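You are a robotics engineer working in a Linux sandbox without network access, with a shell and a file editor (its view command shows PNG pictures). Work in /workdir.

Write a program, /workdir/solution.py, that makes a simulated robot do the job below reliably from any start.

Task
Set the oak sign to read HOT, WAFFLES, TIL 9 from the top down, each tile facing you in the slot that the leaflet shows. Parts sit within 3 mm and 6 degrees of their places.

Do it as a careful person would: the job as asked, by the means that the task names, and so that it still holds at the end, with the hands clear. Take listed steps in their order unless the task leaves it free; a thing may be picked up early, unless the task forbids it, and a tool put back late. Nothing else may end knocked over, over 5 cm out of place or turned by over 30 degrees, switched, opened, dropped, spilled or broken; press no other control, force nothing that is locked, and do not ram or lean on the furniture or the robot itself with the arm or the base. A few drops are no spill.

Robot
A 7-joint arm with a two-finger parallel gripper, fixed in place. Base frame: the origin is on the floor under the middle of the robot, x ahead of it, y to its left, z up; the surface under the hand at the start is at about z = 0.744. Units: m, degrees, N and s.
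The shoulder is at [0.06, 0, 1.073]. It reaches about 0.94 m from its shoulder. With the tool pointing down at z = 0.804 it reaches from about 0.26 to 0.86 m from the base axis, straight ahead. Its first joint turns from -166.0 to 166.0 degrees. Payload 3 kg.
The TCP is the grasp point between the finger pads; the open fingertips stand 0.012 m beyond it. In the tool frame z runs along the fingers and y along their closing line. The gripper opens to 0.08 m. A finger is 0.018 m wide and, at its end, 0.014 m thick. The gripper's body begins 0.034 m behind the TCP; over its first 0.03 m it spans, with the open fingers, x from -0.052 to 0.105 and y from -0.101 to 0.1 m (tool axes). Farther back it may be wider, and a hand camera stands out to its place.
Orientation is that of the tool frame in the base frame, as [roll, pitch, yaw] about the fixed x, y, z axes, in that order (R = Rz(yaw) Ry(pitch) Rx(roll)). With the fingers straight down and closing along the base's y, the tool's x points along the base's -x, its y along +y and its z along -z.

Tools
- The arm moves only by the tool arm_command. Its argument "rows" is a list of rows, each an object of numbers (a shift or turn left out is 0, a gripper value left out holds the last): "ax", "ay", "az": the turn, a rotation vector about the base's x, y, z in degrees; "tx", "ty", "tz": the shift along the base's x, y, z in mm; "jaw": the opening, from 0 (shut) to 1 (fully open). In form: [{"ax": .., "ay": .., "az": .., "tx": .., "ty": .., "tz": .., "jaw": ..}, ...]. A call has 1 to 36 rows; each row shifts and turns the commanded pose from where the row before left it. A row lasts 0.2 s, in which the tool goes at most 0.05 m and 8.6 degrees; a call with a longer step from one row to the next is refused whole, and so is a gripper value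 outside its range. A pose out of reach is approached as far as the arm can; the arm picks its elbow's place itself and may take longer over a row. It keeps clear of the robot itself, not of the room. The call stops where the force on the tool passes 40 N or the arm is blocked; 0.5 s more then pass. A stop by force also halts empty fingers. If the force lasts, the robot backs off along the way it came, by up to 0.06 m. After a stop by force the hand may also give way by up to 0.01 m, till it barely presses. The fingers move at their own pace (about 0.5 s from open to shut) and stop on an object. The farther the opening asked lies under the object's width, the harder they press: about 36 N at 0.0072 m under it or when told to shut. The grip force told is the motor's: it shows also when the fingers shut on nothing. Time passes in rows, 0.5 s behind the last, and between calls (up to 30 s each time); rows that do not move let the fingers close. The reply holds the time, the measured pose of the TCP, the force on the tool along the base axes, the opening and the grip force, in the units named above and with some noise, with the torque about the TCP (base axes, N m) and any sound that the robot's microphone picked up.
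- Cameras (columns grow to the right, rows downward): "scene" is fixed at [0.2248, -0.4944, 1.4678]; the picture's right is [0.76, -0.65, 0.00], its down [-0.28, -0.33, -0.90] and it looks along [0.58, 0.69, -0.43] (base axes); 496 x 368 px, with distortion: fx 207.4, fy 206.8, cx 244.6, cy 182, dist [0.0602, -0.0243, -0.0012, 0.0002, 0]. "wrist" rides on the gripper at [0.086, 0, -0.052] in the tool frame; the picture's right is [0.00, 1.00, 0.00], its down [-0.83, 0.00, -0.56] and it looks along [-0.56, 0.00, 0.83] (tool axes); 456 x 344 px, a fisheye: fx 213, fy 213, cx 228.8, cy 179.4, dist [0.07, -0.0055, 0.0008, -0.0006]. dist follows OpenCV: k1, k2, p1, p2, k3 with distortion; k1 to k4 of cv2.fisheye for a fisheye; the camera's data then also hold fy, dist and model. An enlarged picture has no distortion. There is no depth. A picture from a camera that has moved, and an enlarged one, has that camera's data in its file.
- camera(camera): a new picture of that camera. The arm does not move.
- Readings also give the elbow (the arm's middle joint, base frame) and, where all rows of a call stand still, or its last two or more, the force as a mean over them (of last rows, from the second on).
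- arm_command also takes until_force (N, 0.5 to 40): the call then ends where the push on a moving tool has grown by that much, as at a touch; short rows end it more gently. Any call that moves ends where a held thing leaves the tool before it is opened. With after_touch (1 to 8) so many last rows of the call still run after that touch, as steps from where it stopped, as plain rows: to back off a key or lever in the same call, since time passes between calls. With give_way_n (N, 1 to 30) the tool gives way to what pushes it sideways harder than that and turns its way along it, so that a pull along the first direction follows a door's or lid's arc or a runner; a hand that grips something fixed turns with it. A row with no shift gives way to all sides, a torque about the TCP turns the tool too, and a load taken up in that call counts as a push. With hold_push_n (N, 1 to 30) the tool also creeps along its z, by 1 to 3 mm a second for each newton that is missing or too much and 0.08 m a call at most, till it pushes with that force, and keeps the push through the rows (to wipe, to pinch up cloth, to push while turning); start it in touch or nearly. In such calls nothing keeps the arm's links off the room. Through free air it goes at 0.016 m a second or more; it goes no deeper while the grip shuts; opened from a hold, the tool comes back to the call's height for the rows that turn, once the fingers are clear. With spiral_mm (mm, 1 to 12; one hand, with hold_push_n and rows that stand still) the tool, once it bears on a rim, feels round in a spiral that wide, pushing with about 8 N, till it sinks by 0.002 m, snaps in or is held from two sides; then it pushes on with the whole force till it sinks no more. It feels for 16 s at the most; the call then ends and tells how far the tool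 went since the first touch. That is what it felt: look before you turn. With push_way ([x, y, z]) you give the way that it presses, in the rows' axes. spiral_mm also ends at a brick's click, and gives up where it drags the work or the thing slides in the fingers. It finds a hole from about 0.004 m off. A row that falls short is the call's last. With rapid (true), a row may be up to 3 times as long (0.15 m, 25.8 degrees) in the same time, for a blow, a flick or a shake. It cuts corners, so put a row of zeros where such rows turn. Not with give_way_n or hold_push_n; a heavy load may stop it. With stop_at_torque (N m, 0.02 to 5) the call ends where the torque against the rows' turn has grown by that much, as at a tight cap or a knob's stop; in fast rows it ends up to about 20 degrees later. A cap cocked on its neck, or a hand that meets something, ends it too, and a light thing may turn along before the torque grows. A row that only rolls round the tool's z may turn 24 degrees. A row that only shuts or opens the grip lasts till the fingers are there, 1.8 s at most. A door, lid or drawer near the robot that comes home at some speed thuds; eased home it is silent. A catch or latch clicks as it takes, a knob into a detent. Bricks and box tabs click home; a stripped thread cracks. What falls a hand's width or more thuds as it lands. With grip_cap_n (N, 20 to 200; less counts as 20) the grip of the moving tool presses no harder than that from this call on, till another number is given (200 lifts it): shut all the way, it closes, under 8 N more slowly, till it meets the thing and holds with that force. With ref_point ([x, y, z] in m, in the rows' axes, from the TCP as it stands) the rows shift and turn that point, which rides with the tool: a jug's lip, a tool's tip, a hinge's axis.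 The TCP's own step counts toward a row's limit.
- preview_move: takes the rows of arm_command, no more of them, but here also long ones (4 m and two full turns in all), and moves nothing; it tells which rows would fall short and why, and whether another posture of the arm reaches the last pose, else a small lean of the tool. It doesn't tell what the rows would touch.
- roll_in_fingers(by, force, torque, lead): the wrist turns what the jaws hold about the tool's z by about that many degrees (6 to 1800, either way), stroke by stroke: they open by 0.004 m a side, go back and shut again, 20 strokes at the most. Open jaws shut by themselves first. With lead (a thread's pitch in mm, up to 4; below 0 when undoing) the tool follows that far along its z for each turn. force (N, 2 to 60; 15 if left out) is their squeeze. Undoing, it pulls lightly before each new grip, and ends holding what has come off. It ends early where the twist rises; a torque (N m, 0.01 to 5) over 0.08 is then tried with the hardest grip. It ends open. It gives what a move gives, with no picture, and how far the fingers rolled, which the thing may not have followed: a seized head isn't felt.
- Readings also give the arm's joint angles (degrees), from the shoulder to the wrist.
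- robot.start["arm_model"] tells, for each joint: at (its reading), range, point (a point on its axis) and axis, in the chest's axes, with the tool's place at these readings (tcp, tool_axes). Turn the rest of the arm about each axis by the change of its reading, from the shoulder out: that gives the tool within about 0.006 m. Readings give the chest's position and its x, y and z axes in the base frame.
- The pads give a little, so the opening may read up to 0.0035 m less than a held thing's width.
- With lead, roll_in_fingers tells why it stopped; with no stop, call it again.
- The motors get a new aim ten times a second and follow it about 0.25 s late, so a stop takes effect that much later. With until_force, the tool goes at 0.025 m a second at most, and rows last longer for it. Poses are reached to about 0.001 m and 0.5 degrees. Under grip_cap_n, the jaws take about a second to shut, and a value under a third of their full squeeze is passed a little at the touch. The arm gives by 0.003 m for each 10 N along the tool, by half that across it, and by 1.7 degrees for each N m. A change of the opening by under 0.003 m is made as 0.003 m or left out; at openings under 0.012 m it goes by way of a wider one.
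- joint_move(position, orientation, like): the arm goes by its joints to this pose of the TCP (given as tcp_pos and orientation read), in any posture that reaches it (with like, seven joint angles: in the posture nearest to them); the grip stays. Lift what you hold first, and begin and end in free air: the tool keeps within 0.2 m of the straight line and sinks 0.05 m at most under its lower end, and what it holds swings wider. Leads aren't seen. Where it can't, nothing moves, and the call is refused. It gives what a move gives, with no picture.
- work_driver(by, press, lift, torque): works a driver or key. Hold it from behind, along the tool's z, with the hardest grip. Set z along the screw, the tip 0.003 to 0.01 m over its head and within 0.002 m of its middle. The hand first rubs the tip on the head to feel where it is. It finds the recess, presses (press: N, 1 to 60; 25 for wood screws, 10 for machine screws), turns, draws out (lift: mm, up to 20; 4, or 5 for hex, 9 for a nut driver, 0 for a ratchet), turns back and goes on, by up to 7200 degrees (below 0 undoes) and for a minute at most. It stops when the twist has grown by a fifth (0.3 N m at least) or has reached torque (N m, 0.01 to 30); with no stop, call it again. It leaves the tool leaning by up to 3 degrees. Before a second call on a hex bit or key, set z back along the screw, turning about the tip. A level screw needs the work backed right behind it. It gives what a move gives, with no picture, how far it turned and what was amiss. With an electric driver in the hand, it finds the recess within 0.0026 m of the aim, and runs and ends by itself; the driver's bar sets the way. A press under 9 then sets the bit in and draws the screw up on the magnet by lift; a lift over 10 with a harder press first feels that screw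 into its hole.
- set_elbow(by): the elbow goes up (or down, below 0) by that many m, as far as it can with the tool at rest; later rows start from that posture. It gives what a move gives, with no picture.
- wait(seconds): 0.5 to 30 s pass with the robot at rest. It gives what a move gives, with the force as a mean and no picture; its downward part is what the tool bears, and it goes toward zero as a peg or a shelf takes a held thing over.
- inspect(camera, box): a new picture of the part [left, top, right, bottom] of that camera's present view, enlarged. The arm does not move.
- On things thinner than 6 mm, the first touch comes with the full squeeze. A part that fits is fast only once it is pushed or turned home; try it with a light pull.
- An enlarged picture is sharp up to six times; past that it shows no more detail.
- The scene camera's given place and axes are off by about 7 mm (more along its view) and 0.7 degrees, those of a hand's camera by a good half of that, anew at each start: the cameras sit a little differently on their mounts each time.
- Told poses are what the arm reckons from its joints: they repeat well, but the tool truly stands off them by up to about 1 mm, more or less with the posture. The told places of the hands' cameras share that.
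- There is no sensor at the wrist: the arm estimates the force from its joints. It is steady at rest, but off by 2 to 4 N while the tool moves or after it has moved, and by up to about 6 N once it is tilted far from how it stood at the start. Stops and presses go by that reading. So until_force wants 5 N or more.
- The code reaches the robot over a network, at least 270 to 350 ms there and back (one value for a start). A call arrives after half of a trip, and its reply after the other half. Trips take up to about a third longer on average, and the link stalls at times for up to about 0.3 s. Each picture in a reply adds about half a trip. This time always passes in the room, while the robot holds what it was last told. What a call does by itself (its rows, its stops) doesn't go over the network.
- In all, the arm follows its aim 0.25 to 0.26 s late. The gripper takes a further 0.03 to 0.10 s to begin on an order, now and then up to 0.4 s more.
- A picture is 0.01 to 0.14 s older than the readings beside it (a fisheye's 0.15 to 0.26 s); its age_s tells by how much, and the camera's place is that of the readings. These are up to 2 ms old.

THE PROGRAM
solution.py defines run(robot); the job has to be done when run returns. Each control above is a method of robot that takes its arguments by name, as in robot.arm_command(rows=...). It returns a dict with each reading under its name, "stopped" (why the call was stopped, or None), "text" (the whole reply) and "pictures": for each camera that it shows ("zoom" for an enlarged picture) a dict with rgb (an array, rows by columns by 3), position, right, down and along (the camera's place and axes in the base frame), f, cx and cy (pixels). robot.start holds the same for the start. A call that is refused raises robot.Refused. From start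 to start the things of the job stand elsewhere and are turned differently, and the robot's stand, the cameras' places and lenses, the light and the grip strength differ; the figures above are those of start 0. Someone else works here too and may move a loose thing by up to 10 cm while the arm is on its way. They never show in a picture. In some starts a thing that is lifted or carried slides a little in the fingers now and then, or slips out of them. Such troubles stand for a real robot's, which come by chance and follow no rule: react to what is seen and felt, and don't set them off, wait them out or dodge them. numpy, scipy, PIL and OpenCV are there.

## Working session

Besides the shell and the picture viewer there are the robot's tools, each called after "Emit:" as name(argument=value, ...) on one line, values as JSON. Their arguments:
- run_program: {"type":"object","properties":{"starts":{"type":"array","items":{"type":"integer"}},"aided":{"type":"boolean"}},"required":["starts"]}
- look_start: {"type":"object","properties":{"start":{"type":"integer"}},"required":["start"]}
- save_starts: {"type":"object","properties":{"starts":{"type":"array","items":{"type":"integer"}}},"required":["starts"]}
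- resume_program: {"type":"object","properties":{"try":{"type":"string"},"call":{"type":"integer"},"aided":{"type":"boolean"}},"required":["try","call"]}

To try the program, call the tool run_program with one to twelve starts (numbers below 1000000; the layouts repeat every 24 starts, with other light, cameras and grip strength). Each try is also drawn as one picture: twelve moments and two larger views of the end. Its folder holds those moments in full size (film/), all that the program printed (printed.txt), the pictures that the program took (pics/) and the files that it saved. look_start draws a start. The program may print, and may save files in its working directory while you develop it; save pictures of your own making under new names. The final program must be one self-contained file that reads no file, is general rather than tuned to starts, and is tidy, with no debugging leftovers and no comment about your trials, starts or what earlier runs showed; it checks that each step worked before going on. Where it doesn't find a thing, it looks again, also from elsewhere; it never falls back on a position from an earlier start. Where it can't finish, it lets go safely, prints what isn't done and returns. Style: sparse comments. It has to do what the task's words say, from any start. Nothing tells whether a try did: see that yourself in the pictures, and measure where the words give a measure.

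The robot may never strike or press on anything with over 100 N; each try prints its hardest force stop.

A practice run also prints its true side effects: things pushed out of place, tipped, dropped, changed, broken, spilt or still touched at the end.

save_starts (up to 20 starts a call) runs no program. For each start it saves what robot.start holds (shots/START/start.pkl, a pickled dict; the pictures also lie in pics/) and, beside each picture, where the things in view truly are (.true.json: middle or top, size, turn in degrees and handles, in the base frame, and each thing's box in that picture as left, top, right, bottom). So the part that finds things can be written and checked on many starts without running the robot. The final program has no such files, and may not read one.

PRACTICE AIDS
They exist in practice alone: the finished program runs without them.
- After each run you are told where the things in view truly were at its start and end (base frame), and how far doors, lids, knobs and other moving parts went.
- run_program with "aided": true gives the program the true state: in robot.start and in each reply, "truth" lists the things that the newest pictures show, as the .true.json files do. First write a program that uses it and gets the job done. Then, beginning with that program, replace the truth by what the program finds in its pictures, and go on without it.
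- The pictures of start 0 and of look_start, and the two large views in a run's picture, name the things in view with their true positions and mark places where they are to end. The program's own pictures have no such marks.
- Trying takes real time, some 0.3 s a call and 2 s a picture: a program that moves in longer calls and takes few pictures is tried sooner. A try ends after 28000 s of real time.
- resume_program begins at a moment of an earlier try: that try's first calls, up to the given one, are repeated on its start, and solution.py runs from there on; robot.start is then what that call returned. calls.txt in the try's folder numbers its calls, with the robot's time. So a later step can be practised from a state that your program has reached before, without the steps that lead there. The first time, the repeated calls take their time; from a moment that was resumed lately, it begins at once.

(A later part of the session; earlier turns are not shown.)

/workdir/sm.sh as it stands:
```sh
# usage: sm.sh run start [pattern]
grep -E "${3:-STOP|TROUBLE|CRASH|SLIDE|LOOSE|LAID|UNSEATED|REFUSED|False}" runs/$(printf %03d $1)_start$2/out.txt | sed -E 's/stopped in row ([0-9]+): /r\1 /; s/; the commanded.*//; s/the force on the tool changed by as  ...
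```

Emit:
run_program(starts=[1000,1001,1002,1003,1004,1005,1006,1007,1008,1009,1010,1011], aided=true)

```text
start 1000: the program ran to its end; ended at 848 s after 407 calls; force stops 0; side effects: none; picture: runs/023_start1000/film.png
truly, at the start (base frame, m): oak sign stand middle [0.586, 0.588, 0.788], turned 46.0 degrees; letter a tile middle [0.679, 0.252, 0.772], turned 104.0 degrees; letter e tile middle [0.665, 0.307, 0.772], turned 104.0 degrees; letter f tile middle [0.652, 0.361, 0.772], turned 104.0 degrees; letter f tile middle [0.747, 0.269, 0.772], turned 104.0 degrees; letter h tile middle [0.733, 0.324, 0.772], turned 104.0 degrees; letter i tile middle [0.72, 0.378, 0.772], turned 104.0 degrees; letter l tile middle [0.815, 0.286, 0.772], turned 104.0 degrees; letter l tile middle [0.801, 0.34, 0.772], turned 104.0 degrees; letter o tile middle [0.328, 0.645, 0.772], turned 130.0 degrees; letter s tile middle [0.257, 0.731, 0.772], turned 130.0 degrees; letter t tile middle [0.382, 0.69, 0.772], turned 130.0 degrees; letter t tile middle [0.346, 0.733, 0.772], turned 130.0 degrees; letter w tile middle [0.311, 0.776, 0.772], turned 130.0 degrees; number nine tile middle [0.4, 0.778, 0.772], turned 130.0 degrees; waffle sign leaflet middle [0.216, 0.453, 0.869], turned 144.0 degrees
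truly, at the end (base frame, m): oak sign stand middle [0.591, 0.564, 0.788], turned 38.0 degrees; letter a tile middle [0.529, 0.5, 0.816], turned 38.0 degrees; letter e tile middle [0.667, 0.608, 0.816], turned 38.0 degrees; letter f tile middle [0.599, 0.554, 0.816], turned 38.0 degrees; letter f tile middle [0.564, 0.527, 0.816], turned 38.0 degrees; letter h tile middle [0.532, 0.566, 0.858], turned 38.0 degrees; letter i tile middle [0.595, 0.488, 0.774], turned 38.0 degrees; letter l tile middle [0.629, 0.515, 0.774], turned 38.0 degrees; letter l tile middle [0.633, 0.581, 0.816], turned 38.0 degrees; letter o tile middle [0.567, 0.593, 0.858], turned 38.0 degrees; letter s tile middle [0.702, 0.635, 0.816], turned 38.0 degrees; letter t tile middle [0.56, 0.461, 0.774], turned 38.0 degrees; letter t tile middle [0.602, 0.62, 0.858], turned 38.0 degrees; letter w tile middle [0.494, 0.473, 0.816], turned 38.0 degrees; number nine tile middle [0.699, 0.569, 0.774], turned 38.0 degrees; letter m tile middle [0.782, 0.394, 0.772], turned 107.0 degrees
Trying again: a tile slipped out of the fingers.
Trying again: a tile slipped out of the fingers.

start 1001: the program ran to its end; ended at 812 s after 369 calls; force stops 0; side effects: none; picture: runs/023_start1001/film.png
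truly, at the start (base frame, m): oak sign stand middle [0.673, 0.375, 0.784], turned 52.0 degrees; letter a tile middle [0.812, 0.085, 0.767], turned 156.0 degrees; letter e tile middle [0.761, 0.108, 0.767], turned 156.0 degrees; letter f tile middle [0.71, 0.13, 0.767], turned 156.0 degrees; letter f tile middle [0.841, 0.149, 0.767], turned 156.0 degrees; letter h tile middle [0.79, 0.172, 0.767], turned 156.0 degrees; letter i tile middle [0.738, 0.194, 0.767], turned 156.0 degrees; letter l tile middle [0.869, 0.213, 0.767], turned 156.0 degrees; letter l tile middle [0.818, 0.236, 0.767], turned 156.0 degrees; letter o tile middle [0.508, 0.54, 0.767], turned 136.0 degrees; letter s tile middle [0.427, 0.617, 0.767], turned 136.0 degrees; letter t tile middle [0.556, 0.59, 0.767], turned 136.0 degrees; letter t tile middle [0.516, 0.629, 0.767], turned 136.0 degrees; letter w tile middle [0.475, 0.667, 0.767], turned 136.0 degrees; number nine tile middle [0.564, 0.68, 0.767], turned 136.0 degrees; waffle sign leaflet middle [0.199, 0.412, 0.864], turned 133.0 degrees
truly, at the end (base frame, m): oak sign stand middle [0.663, 0.367, 0.784], turned 53.0 degrees; letter a tile middle [0.62, 0.29, 0.811], turned 53.0 degrees; letter e tile middle [0.726, 0.43, 0.811], turned 53.0 degrees; letter f tile middle [0.673, 0.36, 0.811], turned 53.0 degrees; letter f tile middle [0.646, 0.325, 0.811], turned 53.0 degrees; letter h tile middle [0.607, 0.355, 0.853], turned 53.0 degrees; letter i tile middle [0.686, 0.294, 0.769], turned 53.0 degrees; letter l tile middle [0.699, 0.395, 0.811], turned 53.0 degrees; letter l tile middle [0.713, 0.329, 0.769], turned 53.0 degrees; letter o tile middle [0.656, 0.646, 0.751], turned -128.0 degrees; letter s tile middle [0.753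, 0.465, 0.811], turned 53.0 degrees; letter t tile middle [0.66, 0.259, 0.769], turned 53.0 degrees; letter t tile middle [0.66, 0.425, 0.853], turned 53.0 degrees; letter w tile middle [0.593, 0.255, 0.811], turned 53.0 degrees; number nine tile middle [0.767, 0.399, 0.769], turned 53.0 degrees; letter m tile middle [0.771, 0.259, 0.767], turned 156.0 degrees
Trying again: a tile slipped out of the fingers.
A loose tile cannot be picked up as things stand.
A loose tile cannot be picked up as things stand.
A loose tile cannot be picked up as things stand.
A loose tile cannot be picked up as things stand.
A loose tile cannot be picked up as things stand.
Not done: O in row 1, slot 4.

start 1002: the program ran to its end; ended at 660 s after 319 calls; force stops 0; side effects: none; picture: runs/023_start1002/film.png
truly, at the start (base frame, m): oak sign stand middle [0.707, 0.46, 0.789], turned 21.0 degrees; letter a tile middle [0.849, 0.087, 0.773], turned 167.0 degrees; letter e tile middle [0.794, 0.099, 0.773], turned 167.0 degrees; letter f tile middle [0.739, 0.111, 0.773], turned 167.0 degrees; letter f tile middle [0.864, 0.155, 0.773], turned 167.0 degrees; letter h tile middle [0.809, 0.167, 0.773], turned 167.0 degrees; letter i tile middle [0.755, 0.18, 0.773], turned 167.0 degrees; letter l tile middle [0.879, 0.223, 0.773], turned 167.0 degrees; letter l tile middle [0.825, 0.236, 0.773], turned 167.0 degrees; letter o tile middle [0.439, 0.565, 0.773], turned 114.0 degrees; letter s tile middle [0.394, 0.667, 0.773], turned 114.0 degrees; letter t tile middle [0.503, 0.594, 0.773], turned 114.0 degrees; letter t tile middle [0.48, 0.645, 0.773], turned 114.0 degrees; letter w tile middle [0.457, 0.696, 0.773], turned 114.0 degrees; number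 nine tile middle [0.544, 0.674, 0.773], turned 114.0 degrees
truly, at the end (base frame, m): oak sign stand middle [0.7, 0.427, 0.789], turned 9.0 degrees; letter a tile middle [0.615, 0.401, 0.817], turned 9.0 degrees; letter e tile middle [0.788, 0.428, 0.817], turned 9.0 degrees; letter f tile middle [0.702, 0.414, 0.817], turned 9.0 degrees; letter f tile middle [0.659, 0.408, 0.817], turned 9.0 degrees; letter h tile middle [0.651, 0.457, 0.859], turned 9.0 degrees; letter i tile middle [0.667, 0.358, 0.775], turned 9.0 degrees; letter l tile middle [0.745, 0.421, 0.817], turned 9.0 degrees; letter l tile middle [0.71, 0.365, 0.775], turned 9.0 degrees; letter o tile middle [0.694, 0.464, 0.859], turned 9.0 degrees; letter s tile middle [0.832, 0.435, 0.817], turned 9.0 degrees; letter t tile middle [0.623, 0.351, 0.775], turned 9.0 degrees; letter t tile middle [0.737, 0.471, 0.859], turned 9.0 degrees; letter w tile middle [0.572, 0.394, 0.817], turned 9.0 degrees; number nine tile middle [0.797, 0.379, 0.775], turned 9.0 degrees; letter m tile middle [0.774, 0.248, 0.773], turned 167.0 degrees

start 1003: the program ran to its end; ended at 572 s after 287 calls; force stops 0; side effects: none; picture: runs/023_start1003/film.png
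truly, at the start (base frame, m): oak sign stand middle [0.609, 0.453, 0.802], turned -124.0 degrees; letter a tile middle [0.743, 0.183, 0.785], turned 116.0 degrees; letter e tile middle [0.719, 0.234, 0.785], turned 116.0 degrees; letter f tile middle [0.695, 0.284, 0.785], turned 116.0 degrees; letter f tile middle [0.806, 0.214, 0.785], turned 116.0 degrees; letter h tile middle [0.782, 0.264, 0.785], turned 116.0 degrees; letter i tile middle [0.758, 0.315, 0.785], turned 116.0 degrees; letter l tile middle [0.869, 0.244, 0.785], turned 116.0 degrees; letter l tile middle [0.845, 0.294, 0.785], turned 116.0 degrees; letter o tile middle [0.371, 0.595, 0.785], turned 151.0 degrees; letter s tile middle [0.273, 0.65, 0.785], turned 151.0 degrees; letter t tile middle [0.405, 0.656, 0.785], turned 151.0 degrees; letter t tile middle [0.356, 0.683, 0.785], turned 151.0 degrees; letter w tile middle [0.308, 0.711, 0.785], turned 151.0 degrees; number nine tile middle [0.391, 0.744, 0.785], turned 151.0 degrees; waffle sign leaflet middle [0.164, 0.419, 0.883], turned 130.0 degrees
truly, at the end (base frame, m): oak sign stand middle [0.609, 0.453, 0.802], turned -124.0 degrees; letter a tile middle [0.648, 0.532, 0.829], turned -124.0 degrees; letter e tile middle [0.55, 0.386, 0.829], turned -124.0 degrees; letter f tile middle [0.599, 0.459, 0.829], turned -123.0 degrees; letter f tile middle [0.623, 0.496, 0.829], turned -124.0 degrees; letter h tile middle [0.665, 0.468, 0.871], turned -124.0 degrees; letter i tile middle [0.582, 0.524, 0.787], turned -124.0 degrees; letter l tile middle [0.574, 0.424, 0.829], turned -124.0 degrees; letter l tile middle [0.557, 0.487, 0.787], turned -124.0 degrees; letter o tile middle [0.64, 0.431, 0.871], turned -124.0 degrees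; letter s tile middle [0.524, 0.35, 0.829], turned -124.0 degrees; letter t tile middle [0.607, 0.561, 0.787], turned -124.0 degrees; letter t tile middle [0.616, 0.395, 0.871], turned -124.0 degrees; letter w tile middle [0.673, 0.569, 0.829], turned -124.0 degrees; number nine tile middle [0.508, 0.415, 0.787], turned -124.0 degrees; number six tile middle [0.442, 0.714, 0.785], turned 150.0 degrees

start 1004: the program ran to its end; ended at 513 s after 250 calls; force stops 0; side effects: none; picture: runs/023_start1004/film.png
truly, at the start (base frame, m): oak sign stand middle [0.621, 0.441, 0.799], turned -7.0 degrees; letter a tile middle [0.761, 0.032, 0.782], turned 140.0 degrees; letter e tile middle [0.718, 0.068, 0.782], turned 140.0 degrees; letter f tile middle [0.675, 0.104, 0.782], turned 140.0 degrees; letter f tile middle [0.806, 0.086, 0.782], turned 140.0 degrees; letter h tile middle [0.763, 0.122, 0.782], turned 140.0 degrees; letter i tile middle [0.72, 0.158, 0.782], turned 140.0 degrees; letter l tile middle [0.851, 0.139, 0.782], turned 140.0 degrees; letter l tile middle [0.808, 0.175, 0.782], turned 140.0 degrees; letter o tile middle [0.365, 0.567, 0.782], turned 133.0 degrees; letter s tile middle [0.29, 0.649, 0.782], turned 133.0 degrees; letter t tile middle [0.417, 0.614, 0.782], turned 133.0 degrees; letter t tile middle [0.379, 0.655, 0.782], turned 133.0 degrees; letter w tile middle [0.341, 0.697, 0.782], turned 133.0 degrees; number nine tile middle [0.431, 0.703, 0.782], turned 133.0 degrees; waffle sign leaflet middle [0.272, 0.334, 0.879], turned 142.0 degrees
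truly, at the end (base frame, m): oak sign stand middle [0.621, 0.441, 0.799], turned -7.0 degrees; letter a tile middle [0.532, 0.441, 0.826], turned -7.0 degrees; letter e tile middle [0.707, 0.417, 0.826], turned -7.0 degrees; letter f tile middle [0.619, 0.429, 0.826], turned -8.0 degrees; letter f tile middle [0.576, 0.435, 0.826], turned -7.0 degrees; letter h tile middle [0.582, 0.484, 0.868], turned -8.0 degrees; letter i tile middle [0.569, 0.385, 0.784], turned -8.0 degrees; letter l tile middle [0.664, 0.423, 0.826], turned -7.0 degrees; letter l tile middle [0.613, 0.379, 0.784], turned -8.0 degrees; letter o tile middle [0.626, 0.478, 0.868], turned -7.0 degrees; letter s tile middle [0.75, 0.412, 0.826], turned -7.0 degrees; letter t tile middle [0.526, 0.391, 0.784], turned -8.0 degrees; letter t tile middle [0.669, 0.473, 0.868], turned -8.0 degrees; letter w tile middle [0.489, 0.446, 0.826], turned -7.0 degrees; number nine tile middle [0.701, 0.368, 0.784], turned -7.0 degrees; waffle sign leaflet middle [0.272, 0.334, 0.879], turned 142.0 degrees

start 1005: the program ran to its end; ended at 671 s after 318 calls; force stops 0; side effects: none; picture: runs/023_start1005/film.png
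truly, at the start (base frame, m): oak sign stand middle [0.77, 0.051, 0.801], turned 21.0 degrees; letter a tile middle [0.739, -0.234, 0.785], turned 78.0 degrees; letter e tile middle [0.75, -0.179, 0.785], turned 78.0 degrees; letter f tile middle [0.762, -0.124, 0.785], turned 78.0 degrees; letter f tile middle [0.807, -0.248, 0.785], turned 78.0 degrees; letter h tile middle [0.819, -0.194, 0.785], turned 78.0 degrees; letter i tile middle [0.831, -0.139, 0.785], turned 78.0 degrees; letter l tile middle [0.876, -0.263, 0.785], turned 78.0 degrees; letter l tile middle [0.887, -0.208, 0.785], turned 78.0 degrees; letter o tile middle [0.701, 0.27, 0.785], turned 111.0 degrees; letter s tile middle [0.661, 0.374, 0.785], turned 111.0 degrees; letter t tile middle [0.767, 0.295, 0.785], turned 111.0 degrees; letter t tile middle [0.747, 0.347, 0.785], turned 111.0 degrees; letter w tile middle [0.727, 0.399, 0.785], turned 111.0 degrees; number nine tile middle [0.812, 0.372, 0.785], turned 111.0 degrees; waffle sign leaflet middle [0.408, 0.317, 0.882], turned 105.0 degrees
truly, at the end (base frame, m): oak sign stand middle [0.766, 0.049, 0.801], turned 22.0 degrees; letter a tile middle [0.689, 0.005, 0.829], turned 22.0 degrees; letter e tile middle [0.852, 0.07, 0.829], turned 22.0 degrees; letter f tile middle [0.77, 0.038, 0.829], turned 22.0 degrees; letter f tile middle [0.73, 0.022, 0.829], turned 22.0 degrees; letter h tile middle [0.712, 0.068, 0.871], turned 22.0 degrees; letter i tile middle [0.749, -0.025, 0.787], turned 22.0 degrees; letter l tile middle [0.811, 0.054, 0.829], turned 22.0 degrees; letter l tile middle [0.79, -0.009, 0.787], turned 22.0 degrees; letter o tile middle [0.752, 0.084, 0.871], turned 21.0 degrees; letter s tile middle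 [0.893, 0.087, 0.829], turned 21.0 degrees; letter t tile middle [0.708, -0.041, 0.787], turned 22.0 degrees; letter t tile middle [0.793, 0.1, 0.871], turned 22.0 degrees; letter w tile middle [0.648, -0.01, 0.829], turned 22.0 degrees; number nine tile middle [0.872, 0.023, 0.787], turned 22.0 degrees; tile holder middle [0.816, -0.193, 0.758], turned 75.0 degrees

start 1006: the program ran to its end; ended at 808 s after 356 calls; force stops 0; side effects: none; picture: runs/023_start1006/film.png
truly, at the start (base frame, m): oak sign stand middle [0.801, -0.136, 0.79], turned -15.0 degrees; letter a tile middle [0.461, -0.478, 0.774], turned 49.0 degrees; letter e tile middle [0.498, -0.436, 0.774], turned 49.0 degrees; letter f tile middle [0.535, -0.394, 0.774], turned 49.0 degrees; letter f tile middle [0.514, -0.524, 0.774], turned 49.0 degrees; letter h tile middle [0.551, -0.482, 0.774], turned 49.0 degrees; letter i tile middle [0.588, -0.44, 0.774], turned 49.0 degrees; letter l tile middle [0.566, -0.571, 0.774], turned 49.0 degrees; letter l tile middle [0.603, -0.529, 0.774], turned 49.0 degrees; letter o tile middle [0.704, 0.042, 0.774], turned 101.0 degrees; letter s tile middle [0.683, 0.152, 0.774], turned 101.0 degrees; letter t tile middle [0.772, 0.055, 0.774], turned 101.0 degrees; letter t tile middle [0.762, 0.11, 0.774], turned 101.0 degrees; letter w tile middle [0.752, 0.165, 0.774], turned 101.0 degrees; number nine tile middle [0.831, 0.123, 0.774], turned 101.0 degrees; waffle sign leaflet middle [0.435, 0.062, 0.871], turned 73.0 degrees
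truly, at the end (base frame, m): oak sign stand middle [0.8, -0.135, 0.79], turned -16.0 degrees; letter a tile middle [0.712, -0.123, 0.818], turned -16.0 degrees; letter e tile middle [0.881, -0.171, 0.818], turned -16.0 degrees; letter f tile middle [0.796, -0.147, 0.818], turned -16.0 degrees; letter f tile middle [0.754, -0.135, 0.818], turned -16.0 degrees; letter h tile middle [0.767, -0.086, 0.86], turned -16.0 degrees; letter i tile middle [0.741, -0.183, 0.776], turned -16.0 degrees; letter l tile middle [0.838, -0.159, 0.818], turned -16.0 degrees; letter l tile middle [0.783, -0.195, 0.776], turned -16.0 degrees; letter o tile middle [0.81, -0.099, 0.86], turned -16.0 degrees; letter s tile middle [0.923, -0.183, 0.818], turned -16.0 degrees; letter t tile middle [0.852, -0.111, 0.86], turned -16.0 degrees; letter t tile middle [0.698, -0.171, 0.776], turned -16.0 degrees; letter w tile middle [0.669, -0.111, 0.818], turned -16.0 degrees; number nine tile middle [0.868, -0.219, 0.776], turned -16.0 degrees; number six tile middle [0.841, 0.068, 0.774], turned 101.0 degrees
Trying again: a tile slipped out of the fingers.

start 1007: the program ran to its end; ended at 601 s after 283 calls; force stops 0; side effects: none; picture: runs/023_start1007/film.png
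truly, at the start (base frame, m): oak sign stand middle [0.817, -0.025, 0.787], turned 5.0 degrees; letter a tile middle [0.572, -0.319, 0.77], turned 87.0 degrees; letter e tile middle [0.575, -0.263, 0.77], turned 87.0 degrees; letter f tile middle [0.578, -0.207, 0.77], turned 87.0 degrees; letter f tile middle [0.642, -0.323, 0.77], turned 87.0 degrees; letter h tile middle [0.645, -0.267, 0.77], turned 87.0 degrees; letter i tile middle [0.648, -0.211, 0.77], turned 87.0 degrees; letter l tile middle [0.711, -0.327, 0.77], turned 87.0 degrees; letter l tile middle [0.715, -0.272, 0.77], turned 87.0 degrees; letter o tile middle [0.58, 0.139, 0.77], turned 78.0 degrees; letter s tile middle [0.603, 0.249, 0.77], turned 78.0 degrees; letter t tile middle [0.649, 0.125, 0.77], turned 78.0 degrees; letter t tile middle [0.66, 0.18, 0.77], turned 78.0 degrees; letter w tile middle [0.671, 0.235, 0.77], turned 78.0 degrees; number nine tile middle [0.729, 0.166, 0.77], turned 78.0 degrees; waffle sign leaflet middle [0.393, 0.229, 0.868], turned 89.0 degrees
truly, at the end (base frame, m): oak sign stand middle [0.802, -0.026, 0.787], turned 5.0 degrees; letter a tile middle [0.716, -0.045, 0.814], turned 5.0 degrees; letter e tile middle [0.89, -0.031, 0.814], turned 5.0 degrees; letter f tile middle [0.802, -0.038, 0.814], turned 5.0 degrees; letter f tile middle [0.759, -0.042, 0.814], turned 5.0 degrees; letter h tile middle [0.755, 0.008, 0.856], turned 5.0 degrees; letter i tile middle [0.764, -0.092, 0.772], turned 5.0 degrees; letter l tile middle [0.846, -0.034, 0.814], turned 5.0 degrees; letter l tile middle [0.807, -0.088, 0.772], turned 5.0 degrees; letter o tile middle [0.799, 0.012, 0.856], turned 5.0 degrees; letter s tile middle [0.934, -0.027, 0.814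], turned 5.0 degrees; letter t tile middle [0.72, -0.096, 0.772], turned 5.0 degrees; letter t tile middle [0.842, 0.015, 0.856], turned 5.0 degrees; letter w tile middle [0.672, -0.049, 0.814], turned 5.0 degrees; number nine tile middle [0.895, -0.081, 0.772], turned 5.0 degrees; letter m tile middle [0.718, -0.216, 0.77], turned 87.0 degrees

start 1008: the program ran to its end; ended at 587 s after 268 calls; force stops 0; side effects: none; picture: runs/023_start1008/film.png
truly, at the start (base frame, m): oak sign stand middle [0.747, 0.021, 0.798], turned -27.0 degrees; letter a tile middle [0.765, -0.311, 0.781], turned 105.0 degrees; letter e tile middle [0.75, -0.257, 0.781], turned 105.0 degrees; letter f tile middle [0.736, -0.203, 0.781], turned 105.0 degrees; letter f tile middle [0.832, -0.294, 0.781], turned 105.0 degrees; letter h tile middle [0.818, -0.239, 0.781], turned 105.0 degrees; letter i tile middle [0.804, -0.185, 0.781], turned 105.0 degrees; letter l tile middle [0.9, -0.276, 0.781], turned 105.0 degrees; letter l tile middle [0.886, -0.222, 0.781], turned 105.0 degrees; letter o tile middle [0.585, 0.258, 0.781], turned 84.0 degrees; letter s tile middle [0.596, 0.369, 0.781], turned 84.0 degrees; letter t tile middle [0.655, 0.251, 0.781], turned 84.0 degrees; letter t tile middle [0.66, 0.307, 0.781], turned 84.0 degrees; letter w tile middle [0.666, 0.362, 0.781], turned 84.0 degrees; number nine tile middle [0.73, 0.3, 0.781], turned 84.0 degrees; waffle sign leaflet middle [0.387, 0.153, 0.879], turned 96.0 degrees
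truly, at the end (base frame, m): oak sign stand middle [0.747, 0.021, 0.798], turned -27.0 degrees; letter a tile middle [0.663, 0.05, 0.825], turned -27.0 degrees; letter e tile middle [0.82, -0.03, 0.825], turned -27.0 degrees; letter f tile middle [0.741, 0.01, 0.825], turned -27.0 degrees; letter f tile middle [0.702, 0.03, 0.825], turned -27.0 degrees; letter h tile middle [0.725, 0.074, 0.867], turned -27.0 degrees; letter i tile middle [0.68, -0.015, 0.783], turned -27.0 degrees; letter l tile middle [0.781, -0.01, 0.825], turned -27.0 degrees; letter l tile middle [0.718, -0.034, 0.783], turned -27.0 degrees; letter o tile middle [0.764, 0.055, 0.867], turned -27.0 degrees; letter s tile middle [0.859, -0.049, 0.825], turned -27.0 degrees; letter t tile middle [0.64, 0.006, 0.784], turned -27.0 degrees; letter t tile middle [0.803, 0.035, 0.867], turned -27.0 degrees; letter w tile middle [0.623, 0.07, 0.825], turned -27.0 degrees; number nine tile middle [0.797, -0.074, 0.783], turned -27.0 degrees; waffle sign leaflet middle [0.387, 0.153, 0.879], turned 96.0 degrees

start 1009: the program ran to its end; ended at 427 s after 232 calls; force stops 0; side effects: none; picture: runs/023_start1009/film.png
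truly, at the start (base frame, m): oak sign stand middle [0.316, 0.494, 0.788], turned -92.0 degrees; letter a tile middle [0.077, 0.808, 0.771], turned -31.0 degrees; letter e tile middle [0.125, 0.779, 0.771], turned -31.0 degrees; letter f tile middle [0.173, 0.75, 0.771], turned -31.0 degrees; letter f tile middle [0.041, 0.748, 0.771], turned -31.0 degrees; letter h tile middle [0.089, 0.719, 0.771], turned -31.0 degrees; letter i tile middle [0.137, 0.69, 0.771], turned -31.0 degrees; letter l tile middle [0.005, 0.688, 0.771], turned -31.0 degrees; letter l tile middle [0.053, 0.659, 0.771], turned -31.0 degrees; letter o tile middle [0.563, 0.395, 0.771], turned -44.0 degrees; letter s tile middle [0.643, 0.317, 0.771], turned -44.0 degrees; letter t tile middle [0.514, 0.345, 0.771], turned -44.0 degrees; letter t tile middle [0.554, 0.306, 0.771], turned -44.0 degrees; letter w tile middle [0.594, 0.267, 0.771], turned -44.0 degrees; number nine tile middle [0.505, 0.256, 0.771], turned -44.0 degrees; number six tile middle [0.465, 0.295, 0.771], turned -44.0 degrees
truly, at the end (base frame, m): oak sign stand middle [0.316, 0.494, 0.788], turned -92.0 degrees; letter a tile middle [0.307, 0.582, 0.815], turned -92.0 degrees; letter e tile middle [0.301, 0.406, 0.815], turned -92.0 degrees; letter f tile middle [0.305, 0.538, 0.815], turned -92.0 degrees; letter f tile middle [0.304, 0.495, 0.815], turned -92.0 degrees; letter h tile middle [0.355, 0.536, 0.857], turned -92.0 degrees; letter i tile middle [0.255, 0.54, 0.773], turned -93.0 degrees; letter l tile middle [0.302, 0.45, 0.815], turned -92.0 degrees; letter l tile middle [0.254, 0.496, 0.773], turned -92.0 degrees; letter o tile middle [0.354, 0.492, 0.857], turned -92.0 degrees; letter s tile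 middle [0.299, 0.362, 0.815], turned -92.0 degrees; letter t tile middle [0.257, 0.584, 0.773], turned -93.0 degrees; letter t tile middle [0.352, 0.448, 0.857], turned -92.0 degrees; letter w tile middle [0.308, 0.626, 0.815], turned -92.0 degrees; number nine tile middle [0.251, 0.408, 0.773], turned -92.0 degrees; letter m tile middle [0.101, 0.63, 0.771], turned -31.0 degrees

start 1010: the program ran to its end; ended at 791 s after 369 calls; force stops 0; side effects: none; picture: runs/023_start1010/film.png
truly, at the start (base frame, m): oak sign stand middle [0.671, -0.229, 0.784], turned -98.0 degrees; letter a tile middle [0.566, -0.568, 0.767], turned 75.0 degrees; letter e tile middle [0.581, -0.514, 0.767], turned 75.0 degrees; letter f tile middle [0.595, -0.46, 0.767], turned 75.0 degrees; letter f tile middle [0.634, -0.587, 0.767], turned 75.0 degrees; letter h tile middle [0.648, -0.533, 0.767], turned 75.0 degrees; letter i tile middle [0.663, -0.479, 0.767], turned 75.0 degrees; letter l tile middle [0.701, -0.605, 0.767], turned 75.0 degrees; letter l tile middle [0.716, -0.551, 0.767], turned 75.0 degrees; letter o tile middle [0.625, 0.054, 0.767], turned 104.0 degrees; letter s tile middle [0.598, 0.163, 0.767], turned 104.0 degrees; letter t tile middle [0.693, 0.071, 0.767], turned 104.0 degrees; letter t tile middle [0.679, 0.126, 0.767], turned 104.0 degrees; letter w tile middle [0.666, 0.18, 0.767], turned 104.0 degrees; number nine tile middle [0.747, 0.143, 0.767], turned 104.0 degrees; waffle sign leaflet middle [0.403, 0.097, 0.865], turned 85.0 degrees
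truly, at the end (base frame, m): oak sign stand middle [0.606, -0.212, 0.784], turned -100.0 degrees; letter a tile middle [0.609, -0.123, 0.811], turned -100.0 degrees; letter e tile middle [0.58, -0.296, 0.811], turned -100.0 degrees; letter f tile middle [0.594, -0.21, 0.811], turned -100.0 degrees; letter f tile middle [0.601, -0.166, 0.811], turned -100.0 degrees; letter h tile middle [0.651, -0.175, 0.853], turned -100.0 degrees; letter i tile middle [0.552, -0.158, 0.769], turned -100.0 degrees; letter l tile middle [0.587, -0.253, 0.811], turned -100.0 degrees; letter l tile middle [0.545, -0.201, 0.769], turned -100.0 degrees; letter o tile middle [0.643, -0.218, 0.853], turned -100.0 degrees; letter s tile middle [0.572, -0.34, 0.811], turned -100.0 degrees; letter t tile middle [0.636, -0.261, 0.853], turned -100.0 degrees; letter t tile middle [0.559, -0.115, 0.769], turned -100.0 degrees; letter w tile middle [0.616, -0.079, 0.811], turned -99.0 degrees; number nine tile middle [0.53, -0.288, 0.769], turned -100.0 degrees; waffle sign leaflet middle [0.403, 0.097, 0.865], turned 85.0 degrees
Trying again: a tile slipped out of the fingers.
Trying again: a tile slipped out of the fingers.

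start 1011: the program ran to its end; ended at 562 s after 284 calls; force stops 0; side effects: none; picture: runs/023_start1011/film.png
truly, at the start (base frame, m): oak sign stand middle [0.57, 0.518, 0.79], turned 105.0 degrees; letter a tile middle [0.74, 0.11, 0.774], turned 161.0 degrees; letter e tile middle [0.687, 0.128, 0.774], turned 161.0 degrees; letter f tile middle [0.634, 0.146, 0.774], turned 161.0 degrees; letter f tile middle [0.763, 0.176, 0.774], turned 161.0 degrees; letter h tile middle [0.71, 0.194, 0.774], turned 161.0 degrees; letter i tile middle [0.657, 0.212, 0.774], turned 161.0 degrees; letter l tile middle [0.786, 0.242, 0.774], turned 161.0 degrees; letter l tile middle [0.733, 0.26, 0.774], turned 161.0 degrees; letter o tile middle [0.325, 0.618, 0.774], turned 158.0 degrees; letter s tile middle [0.221, 0.66, 0.774], turned 158.0 degrees; letter t tile middle [0.351, 0.683, 0.774], turned 158.0 degrees; letter t tile middle [0.299, 0.704, 0.774], turned 158.0 degrees; letter w tile middle [0.247, 0.725, 0.774], turned 158.0 degrees; number nine tile middle [0.325, 0.769, 0.774], turned 158.0 degrees; waffle sign leaflet middle [0.15, 0.49, 0.871], turned 128.0 degrees
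truly, at the end (base frame, m): oak sign stand middle [0.57, 0.515, 0.79], turned 106.0 degrees; letter a tile middle [0.605, 0.434, 0.818], turned 106.0 degrees; letter e tile middle [0.558, 0.604, 0.818], turned 106.0 degrees; letter f tile middle [0.581, 0.519, 0.818], turned 106.0 degrees; letter f tile middle [0.593, 0.477, 0.818], turned 106.0 degrees; letter h tile middle [0.546, 0.463, 0.86], turned 106.0 degrees; letter i tile middle [0.642, 0.49, 0.776], turned 105.0 degrees; letter l tile middle [0.57, 0.561, 0.818], turned 106.0 degrees; letter l tile middle [0.63, 0.532, 0.776], turned 105.0 degrees; letter o tile middle [0.534, 0.505, 0.86], turned 105.0 degrees; letter s tile middle [0.546, 0.646, 0.818], turned 106.0 degrees; letter t tile middle [0.653, 0.447, 0.776], turned 105.0 degrees; letter t tile middle [0.522, 0.547, 0.86], turned 105.0 degrees; letter w tile middle [0.617, 0.392, 0.818], turned 106.0 degrees; number nine tile middle [0.607, 0.617, 0.776], turned 105.0 degrees; letter m tile middle [0.68, 0.279, 0.774], turned 161.0 degrees
```

```bash
cd /workdir && wc -l src/*.py && cat extra.py | head -3 && sh sm.sh 23 1010 "SLIDE|AGAIN|TROUBLE|LOOSE" 220; echo ------; sh sm.sh 23 1001 "SLIDE|AGAIN|TROUBLE|LOOSE" 220
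```

```text
   372 src/a_geom.py
   543 src/b_vision.py
   126 src/c_arm.py
   306 src/d_scene.py
   333 src/e_plan.py
   305 src/f_job.py
  1985 total

[38] find_again AGAIN rack (557.4,-488.7,731.0,74.5) home (646.6,-531.9,730.9,74.8) 0.5s
[38] slide SLIDE rack grip [ 0. 70. 57.] goal (558.0,-487.7,731.1,74.8) got (557.4,-488.7,731.0,74.5) 0.6s
[50] find_again AGAIN stand (587.9,-210.4,730.6,-99.8) home (671.1,-229.1,731.1,-98.5) 0.9s
[70] find_again AGAIN stand (605.7,-211.8,731.1,-99.8) home (587.9,-210.4,730.6,-99.8) 0.8s
[70] slide SLIDE stand grip [ 3.1 50. 99.6] goal (611.4,-210.4,731.2,-99.8) got (605.7,-211.8,731.1,-99.8) 0.9s
[137] TROUBLE in insert a tile slipped out of the fingers
[143] dark_spots LOOSE [[ 387.5 -530.9 744.1] [ 579.5 -398.9 744.1] [ 531.5 -382.9 744.1] [ 631.5 -402.9 744.1]] 0.1s
[150] find_tile LOOSE [ 381.9 -528.4 734.6] normal [-0. 0. 10.] up [-7.9 -6.2 0. ] 0.92 1.6s
[150] loose_grasp LOOSE at [ 0. 12.8 46. ] closing [-10. 0. -0.] polar [-60.2 0.6 0.7 -81.8 26.7 3.8] open 50 0.2s
[166] find_tile LOOSE [ 435.2 -275.7 760.6] normal [-6.5 -7.6 -0. ] up [-0. -0. 10.] 0.83 1.6s
[166] loose_grasp LOOSE at [ 0. 0. 51.] closing [ -0. -10. 0.] polar [ -36.3 0.5 0.8 -184. 0. -0. ] open 22 0.4s
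[219] TROUBLE in pick a tile slipped out of the fingers
[225] dark_spots LOOSE [[ 594.3 -399.1 744.1] [ 542.3 -387.1 744.1] [ 610.3 -275.1 806.1]] 0.1s
[234] find_tile LOOSE [ 609.8 -418.5 766.8] normal [1.9 9.1 3.7] up [ 9.8 -2.2 0.2] 0.36 1.9s
[240] find_tile LOOSE [ 506.3 -415.8 766.4] normal [-9.6 2.7 -0. ] up [ 0. 0. 10.] 0.82 1.8s
[315] find_again AGAIN rack (644.3,-530.8,730.9,71.3) home (646.6,-531.9,730.9,74.8) 0.3s
[315] slide SLIDE rack grip [54.3 0. 56.9] goal (646.6,-531.9,730.9,74.8) got (644.3,-530.8,730.9,71.3) 0.4s
[362] find_again AGAIN stand (605.7,-211.9,731.0,-99.7) home (587.9,-210.4,730.6,-99.8) 1.2s
------
[38] find_again AGAIN stand (620.7,359.4,731.2,50.1) home (673.3,375.5,731.4,51.6) 0.8s
[38] slide SLIDE stand grip [-66. 50. 100.] goal (613.3,351.5,731.4,51.6) got (620.7,359.4,731.2,50.1) 0.9s
[48] find_again AGAIN rack (471.5,570.3,730.7,136.4) home (516.1,627.3,730.9,136.5) 0.5s
[48] slide SLIDE rack grip [ 0. 70. 57.] goal (471.1,569.2,731.3,136.5) got (471.5,570.3,730.7,136.4) 0.6s
[76] find_again AGAIN rack (730.6,140.8,730.8,154.2) home (790.8,172.1,730.6,155.8) 0.5s
[76] slide SLIDE rack grip [ 0. 0. 57.] goal (729.9,141.3,731.3,155.8) got (730.6,140.8,730.8,154.2) 0.7s
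[99] TROUBLE in insert a tile slipped out of the fingers
[105] dark_spots LOOSE [[506.8 355.7 744.4] [650.8 635.7 744.4]] 0.1s
[113] find_tile LOOSE [491.5 343.8 747.5] normal [-5. 5.3 -6.8] up [5.6 8. 2.1] 0.23 1.6s
[119] find_tile LOOSE [657.3 646.5 750.2] normal [ 7.8 -6.3 0. ] up [-6.3 -7.8 0. ] 0.72 1.6s
[119] loose_grasp LOOSE None 0.2s
[119] drag LOOSE DRAG None 0.6s
[119] make_room LOOSE ROOM False 0.0s
[119] loose_grasp LOOSE None 0.2s
[316] find_tile LOOSE [657.2 646.8 750.2] normal [-7.9 6.2 -0. ] up [-6.2 -7.9 -0. ] 0.69 1.8s
[316] loose_grasp LOOSE None 0.2s
[316] drag LOOSE DRAG None 0.7s
[316] make_room LOOSE ROOM False 0.0s
[316] loose_grasp LOOSE None 0.2s
[322] find_tile LOOSE [657.3 646.8 750.2] normal [ 7.8 -6.2 0. ] up [-6.2 -7.8 0. ] 0.65 1.7s
[322] loose_grasp LOOSE None 0.2s
[322] drag LOOSE DRAG None 0.7s
[322] make_room LOOSE ROOM False 0.0s
[322] loose_grasp LOOSE None 0.2s
[332] find_again AGAIN rack (507.3,625.2,731.0,133.5) home (516.1,627.3,730.9,136.5) 0.4s
[332] slide SLIDE rack grip [ 0. 70. 57.] goal (504.1,627.3,730.9,136.5) got (507.3,625.2,731.0,133.5) 0.6s
[342] find_again AGAIN rack (787.1,171.2,731.1,152.4) home (790.8,172.1,730.6,155.8) 0.4s
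[342] slide SLIDE rack grip [ 56. -70. 57.] goal (790.8,172.1,730.6,155.8) got (787.1,171.2,731.1,152.4) 0.5s
[353] find_again AGAIN stand (664.1,366.8,730.9,52.5) home (673.3,375.5,731.4,51.6) 1.1s
[353] slide SLIDE stand grip [-125. 50. 100.] goal (673.3,375.5,731.4,51.6) got (664.1,366.8,730.9,52.5) 1.3s
[360] find_tile LOOSE [657.3 646.7 750.2] normal [ 7.8 -6.2 0. ] up [-6.2 -7.8 0. ] 0.68 1.8s
[360] loose_grasp LOOSE None 0.2s
[360] drag LOOSE DRAG None 0.9s
[360] make_room LOOSE ROOM False 0.0s
[360] loose_grasp LOOSE None 0.2s
[366] find_tile LOOSE [657.3 646.9 750.2] normal [-7.8 6.2 -0. ] up [-6.2 -7.8 0. ] 0.64 1.8s
[366] loose_grasp LOOSE None 0.2s
[366] drag LOOSE DRAG None 0.8s
[366] make_room LOOSE ROOM False 0.0s
[366] loose_grasp LOOSE None 0.2s
```

```bash
cd /workdir && cat src/f_job.py
```

```text
# ---------------------------------------------------------------- the job

NUDGES = ((0, 0), (0, 0), (0.002, 0.0008), (-0.002, -0.0008), (-0.002, 0.0008), (0.002, -0.0008))


class Job:
    def __init__(self, robot):
        self.arm = Arm(robot)
        self.scene = Scene(self.arm)
        self.stand, self.plan = self.scene.stand, Planner(self.scene)
        self.tile = self.target = None  # the tile that is out of its slot, and the slot of the sign that it is for
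        self.attempts = []  # tool poses in which that tile has been tried
        self.postponed = []  # where the tiles that are left for later were last known to be
        self.comebacks = 0
        self.given_up = set()

    def missing(self):
        tiles = self.stand.tiles
        return [slot for slot, letter in WANTED.items() if slot not in tiles or (tiles[slot].letter, tiles[slot].facing) != (letter, 1)]

    def moves(self):
        """What is left to do, as (holder, slot, target): row by row, and in a row the farthest tile first."""
        missing = self.missing()
        spare = [(holder, slot) for holder in self.scene.holders for slot in holder.tiles
                 if holder is not self.stand or slot in missing or slot not in WANTED]
        spare.sort(key=lambda place: -radius(apply(place[0].home, place[0].mouths[place[1]])) - (place[0] is self.stand))
        targets = [target for target in missing if target not in self.given_up]
        moves = []
        for holder, slot in spare:
            target = next((target for target in targets if WANTED[target] == holder.tiles[slot].letter), None)
            if target is not None:
                targets.remove(target)
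                moves.append((holder, slot, target))
        unread = [(holder, slot, None) for holder, slot in spare if targets and holder.tiles[slot].letter == "?"]
        return sorted(moves, key=lambda move: move[2] // 7) + unread

    # -- handling

    def approach(self, holder, tool, height, opening=None):
        """Goes over a tool pose, given in the holder's frame; False if the holder is no longer there."""
        self.scene.go(within_reach(shift(z=height) @ holder.pose @ tool)[0], opening)
        return self.scene.check(holder, tool[:3, 3] - [0, 0, 0.04]) is not None

    def take(self, tool, expected, slack=0.003):
        """Comes down to a tool pose and shuts the fingers on something of the expected width."""
        arm, opening = self.arm, self.arm.opening
        arm.move(within_reach(shift(z=0.03) @ tool))
        arm.move([shift(z=0.018) @ tool, tool], step=0.006, until_force=12)
        arm.grip(0)
        if not max(expected - slack, 0.004) < arm.opening < expected + 0.003:
            arm.grip(opening)
            raise Trouble("the fingers did not find what they were to hold")

    def pick(self, holder, slot, grasp, target):
        arm, seat = self.arm, holder.seat(slot, holder.tiles[slot].facing)
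        if self.approach(holder, seat @ grasp, 0.075, PICK_OPENING):
            self.take(holder.pose @ seat @ grasp, TILE_THICK)
            arm.held = inv(grasp)
            arm.held[[0, 2], 3] = (inv(arm.pose) @ holder.pose @ seat)[[0, 2], 3]
            self.tile, self.target = holder.tiles.pop(slot), target
            arm.rise(0.03)

    def check_grip(self, knocked):
        """Sees how the tile sits in the fingers; True if it sits as known."""
        arm = self.arm
        view = arm.look(apply(arm.pose @ arm.held, [0, 0, 0.025]), zoom=80)
        pose = fit_slip(view.tool @ arm.held, view, knocked)
        if pose is None or apart(pose, view.tool @ arm.held) < 0.0015:
            return True
        arm.held = inv(view.tool) @ pose
        return False

    def insert(self, holder, slot, facing):
        """Stands the held tile in a slot; False if it would not go in."""
        arm = self.arm
        for attempt, nudge in enumerate(NUDGES):
            entry = self.plan.entry(holder, slot, facing, arm.held)
            if entry is not None:
                if not self.approach(holder, entry @ inv(arm.held), 0.05):
                    continue
                if not self.check_grip(knocked=attempt > 0):
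                    entry = self.plan.entry(holder, slot, facing, arm.held)
            if entry is None:
                raise Trouble("the tile cannot be brought to its slot as it is held")
            tool = holder.pose @ shift(*nudge) @ entry @ inv(arm.held)
            mouth = holder.mouths[slot][2]
            if arm.follow([shift(z=mouth - entry[2, 3] + 0.005) @ tool], step=0.015, until_force=10):
                arm.follow([tool], step=0.003, until_force=8)
            if mouth - (inv(holder.pose) @ arm.pose @ arm.held)[2, 3] > min(mouth - entry[2, 3] - 0.0012, 0.006):
                arm.let_go(TILE_THICK + PLAY, 0.06)
                if not self.scene.unseated(holder, [(slot, facing)]):
                    self.settle(holder, slot, facing)
                return True
            arm.rise(0.025)
        return False

    def settle(self, holder, slot, facing):
        """Notes that the tile now stands in this slot, and reads it if it has been out of the hand."""
        known, tile = self.target is not None, self.tile
        self.tile = self.target = None
        self.attempts = []
        holder.tiles[slot] = Tile(tile.letter, facing) if known else Tile()
        if not known:
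            self.scene.read_tiles(holder, FACINGS)

    def put_down(self, upright):
        """Sets the held tile on the table for a new grip: upright if that is wanted and can be done, else flat."""
        arm, plan = self.arm, self.plan
        tools = (way(arm.held, arm.pose[:3, 3]) for way in [plan.standing] * upright + [plan.laying])
        tool = next((tool for tool in tools if tool is not None), None)
        if tool is not None:
            self.scene.go(within_reach(shift(z=0.03) @ tool)[0])
        self.release(tool)

    def release(self, tool=None):
        """Lets the held tile go at this tool pose, or on whatever lies under it."""
        arm = self.arm
        arm.set_down(shift(z=self.scene.table - arm.aim[2, 3]) @ arm.aim if tool is None else shift(z=0.0005) @ tool)
        self.target = None
        arm.let_go(arm.opening + 2 * PLAY, 0.09)

    def put_away(self):
        """Brings the held tile to the sign, else to a free slot for a new grip, else onto the table."""
        arm, plan = self.arm, self.plan
        as_known = bool(abs(arm.opening - width(arm.held)) < 0.003)
        place = self.stand, self.target, 1
        if self.target is None or self.target in self.stand.tiles or plan.entry(*place, arm.held) is None:
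            place = plan.parking(arm.held, self.target, arm.pose[:3, 3]) if as_known and from_above(arm.held) else None
        if place is None or not self.insert(*place):
            self.put_down(upright=as_known)

    def retrieve(self):
        """Finds the tile that is neither in the hand nor in a known slot, and picks it up or draws it clear."""
        arm, scene = self.arm, self.scene
        self.target = None
        pose = scene.find_loose_tile(arm.left_at)
        if pose is None:
            return self.postpone("was not found")
        arm.left_at = pose
        for holder, slot in scene.empty_slots(middle_of(pose)):
            if is_seated(pose, holder.pose @ holder.seat(slot)):
                return self.settle(holder, slot, 1)
        helps = [self.draw_along, self.make_room][::1 if len(self.attempts) < 3 else -1]
        ways = [self.pick_up, *helps, partial(self.pick_up, slack=0.002)]
        if len(self.attempts) > 15 or not any(way(pose) for way in ways):
            scene.strays.append(pose)
            self.postpone("cannot be picked up as things stand")
        return None

    def pick_up(self, pose, slack=0.0):
        arm, grasp = self.arm, self.plan.loose_grasp(pose, self.attempts, slack)
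        if grasp is None:
            return False
        tool, opening = grasp
        self.attempts.append(tool)
        self.scene.go(within_reach(shift(z=0.06) @ tool)[0], opening)
        self.take(tool, width(inv(tool) @ pose), slack=0.03)
        arm.held = squared(inv(arm.pose) @ pose)
        arm.rise(0.04)
        return True

    def draw_along(self, pose):
        arm, drag = self.arm, self.plan.drag(pose, self.attempts)
        if drag is None:
            return False
        press, goal = drag
        self.attempts.append(press)
        self.scene.go(within_reach(shift(z=0.04) @ press)[0], DRAG_OPENING)
        arm.follow([shift(z=0.015) @ press, shift(z=-0.003) @ press], step=0.004, until_force=8)
        down = shift(z=arm.pose[2, 3] - press[2, 3] - 0.002)
        arm.follow([down @ press, down @ goal], step=0.005)
        arm.left_at = arm.pose @ inv(press) @ pose
        arm.rise(0.06)
        return True

    def make_room(self, pose):
        self.scene.strays.append(pose)
        for opening, holder in product((FULL_OPENING, DRAG_OPENING), self.scene.holders[::-1]):
            slide = self.plan.slide_away(holder, pose, opening)
            if slide:
                self.attempts.append(holder.pose @ slide[0])
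                self.slide(holder, *slide)
                return True
        return False

    def postpone(self, why):
        print(f"A loose tile {why}.")
        self.postponed.append(self.arm.left_at)
        self.tile, self.attempts = None, []

    def slide(self, holder, grip, opening, goal):
        arm, heavy = self.arm, holder is self.stand
        if not self.approach(holder, grip, 0.075, opening):
            return
        self.take(holder.pose @ grip, TIER if heavy else TILE_THICK)
        beyond = (0.007 if heavy else 0.002) / apart(holder.pose, goal)  # for the arm's give and the play
        shares = (0, 0.25, 0.5, 0.75, 1 + beyond, 1 + beyond / 3)
        relief = shift(z=0.002 * heavy)  # takes some of the weight off the table
        arm.follow([relief @ blend(holder.pose, goal, share) @ grip for share in shares], step=0.006)
        moved = arm.pose @ inv(grip)
        holder.pose = level(*moved[:2, 3], self.scene.table, bearing(moved[:3, 0]))
        arm.grip(opening)
        arm.rise(0.06)
        self.scene.find_again(holder)
        self.scene.read_tiles(holder)

    # -- the order of work

    def arrange(self, holder, moves):
        """Slides the holder if these moves need that, or back to its place if there are none; True if it did."""
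        if holder is self.stand:
            slide = self.plan.stand_slide([target for _, _, target in moves if target is not None])
        else:
            slide = self.plan.rack_slide(holder, [(slot, target) for source, slot, target in moves if source is holder])
        if slide:
            self.slide(holder, *slide)
        return slide is not None

    def fetch(self, moves):
        holder, slot, target = moves[0]
        if moves[-1][2] is None and self.arrange(moves[-1][0], moves):
            return
        if target is None:
            self.given_up.update(self.missing())
            return
        if self.arrange(self.stand, moves) or (holder is not self.stand and self.arrange(holder, moves)):
            return
        picking, setting = self.plan.pick_costs(holder, slot, holder.tiles[slot].facing), self.plan.setting_costs(target)
        if target in self.stand.tiles or not np.isfinite(picking + setting).any():
            setting = self.plan.parking_costs(self.plan.parking_places(target), GRASPS).min(0, initial=np.inf)
        if np.isfinite(picking + setting).any():
            self.pick(holder, slot, GRASPS[np.argmin(picking + setting)], target)
        else:
            print(f"The {WANTED[target]} or its slot is out of reach.")
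            self.given_up.add(target)

    def come_back(self, limit):
        """Turns to a tile that was left for later or has gone missing; True if there is one."""
        due = self.comebacks < limit and (self.missing() if self.postponed else set(self.missing()) - self.given_up)
        if due:
            self.comebacks += 1
            self.tile, self.given_up = Tile(), set()
            self.arm.left_at = self.postponed.pop(0) if self.postponed else self.stand.pose @ shift(z=0.2)
        return bool(due)

    def put_back(self):
        return any(self.arrange(holder, []) for holder in self.scene.holders[::-1])

    def read_back(self):
        """Goes over the whole sign; True if a tile does not stand right, which then counts as loose."""
        stand = self.stand
        wrong = self.scene.unseated(stand, [(slot, tile.facing) for slot, tile in stand.tiles.items()])
        if wrong:
            self.tile = stand.tiles.pop(wrong[0])
            self.arm.left_at = stand.pose @ stand.seat(wrong[0])
        return bool(wrong)

    def step(self):
        """Does what is due next; False when nothing is."""
        if self.tile and self.arm.held is None:
            self.retrieve()
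        elif self.tile:
            self.put_away()
        elif self.moves():
            self.fetch(self.moves())
        else:
            return self.come_back(limit=2) or self.put_back() or self.come_back(limit=4) or self.read_back()
        return True

    def work(self):
        self.scene.survey()
        for rack in self.scene.racks:
            self.scene.read_tiles(rack)
        troubles = 0
        for _ in range(150):
            try:
                if not self.step():
                    return
            except Trouble as trouble:
                troubles += 1
                if troubles > 15:
                    raise
                print(f"Trying again: {trouble}.")
        raise Trouble("it takes too many steps")

    def leave(self):
        """Sets down what is still held and takes the hand clear."""
        arm = self.arm
        if arm.held is not None:
            with suppress(Trouble):
                self.put_down(upright=False)
        if arm.held is not None:
            self.release()
        arm.rise(max(self.scene.table + 0.2 - arm.aim[2, 3], 0.02))


def run(robot):
    job = Job(robot)
    for stage in (job.work, job.leave):
        try:
            stage()
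        except (Trouble, robot.Refused) as trouble:
            print(f"Stopped: {trouble}.")
    for slot in job.missing():
        print(f"Not done: {WANTED[slot]} in row {slot // 7 + 1}, slot {slot % 7 + 1}.")
```

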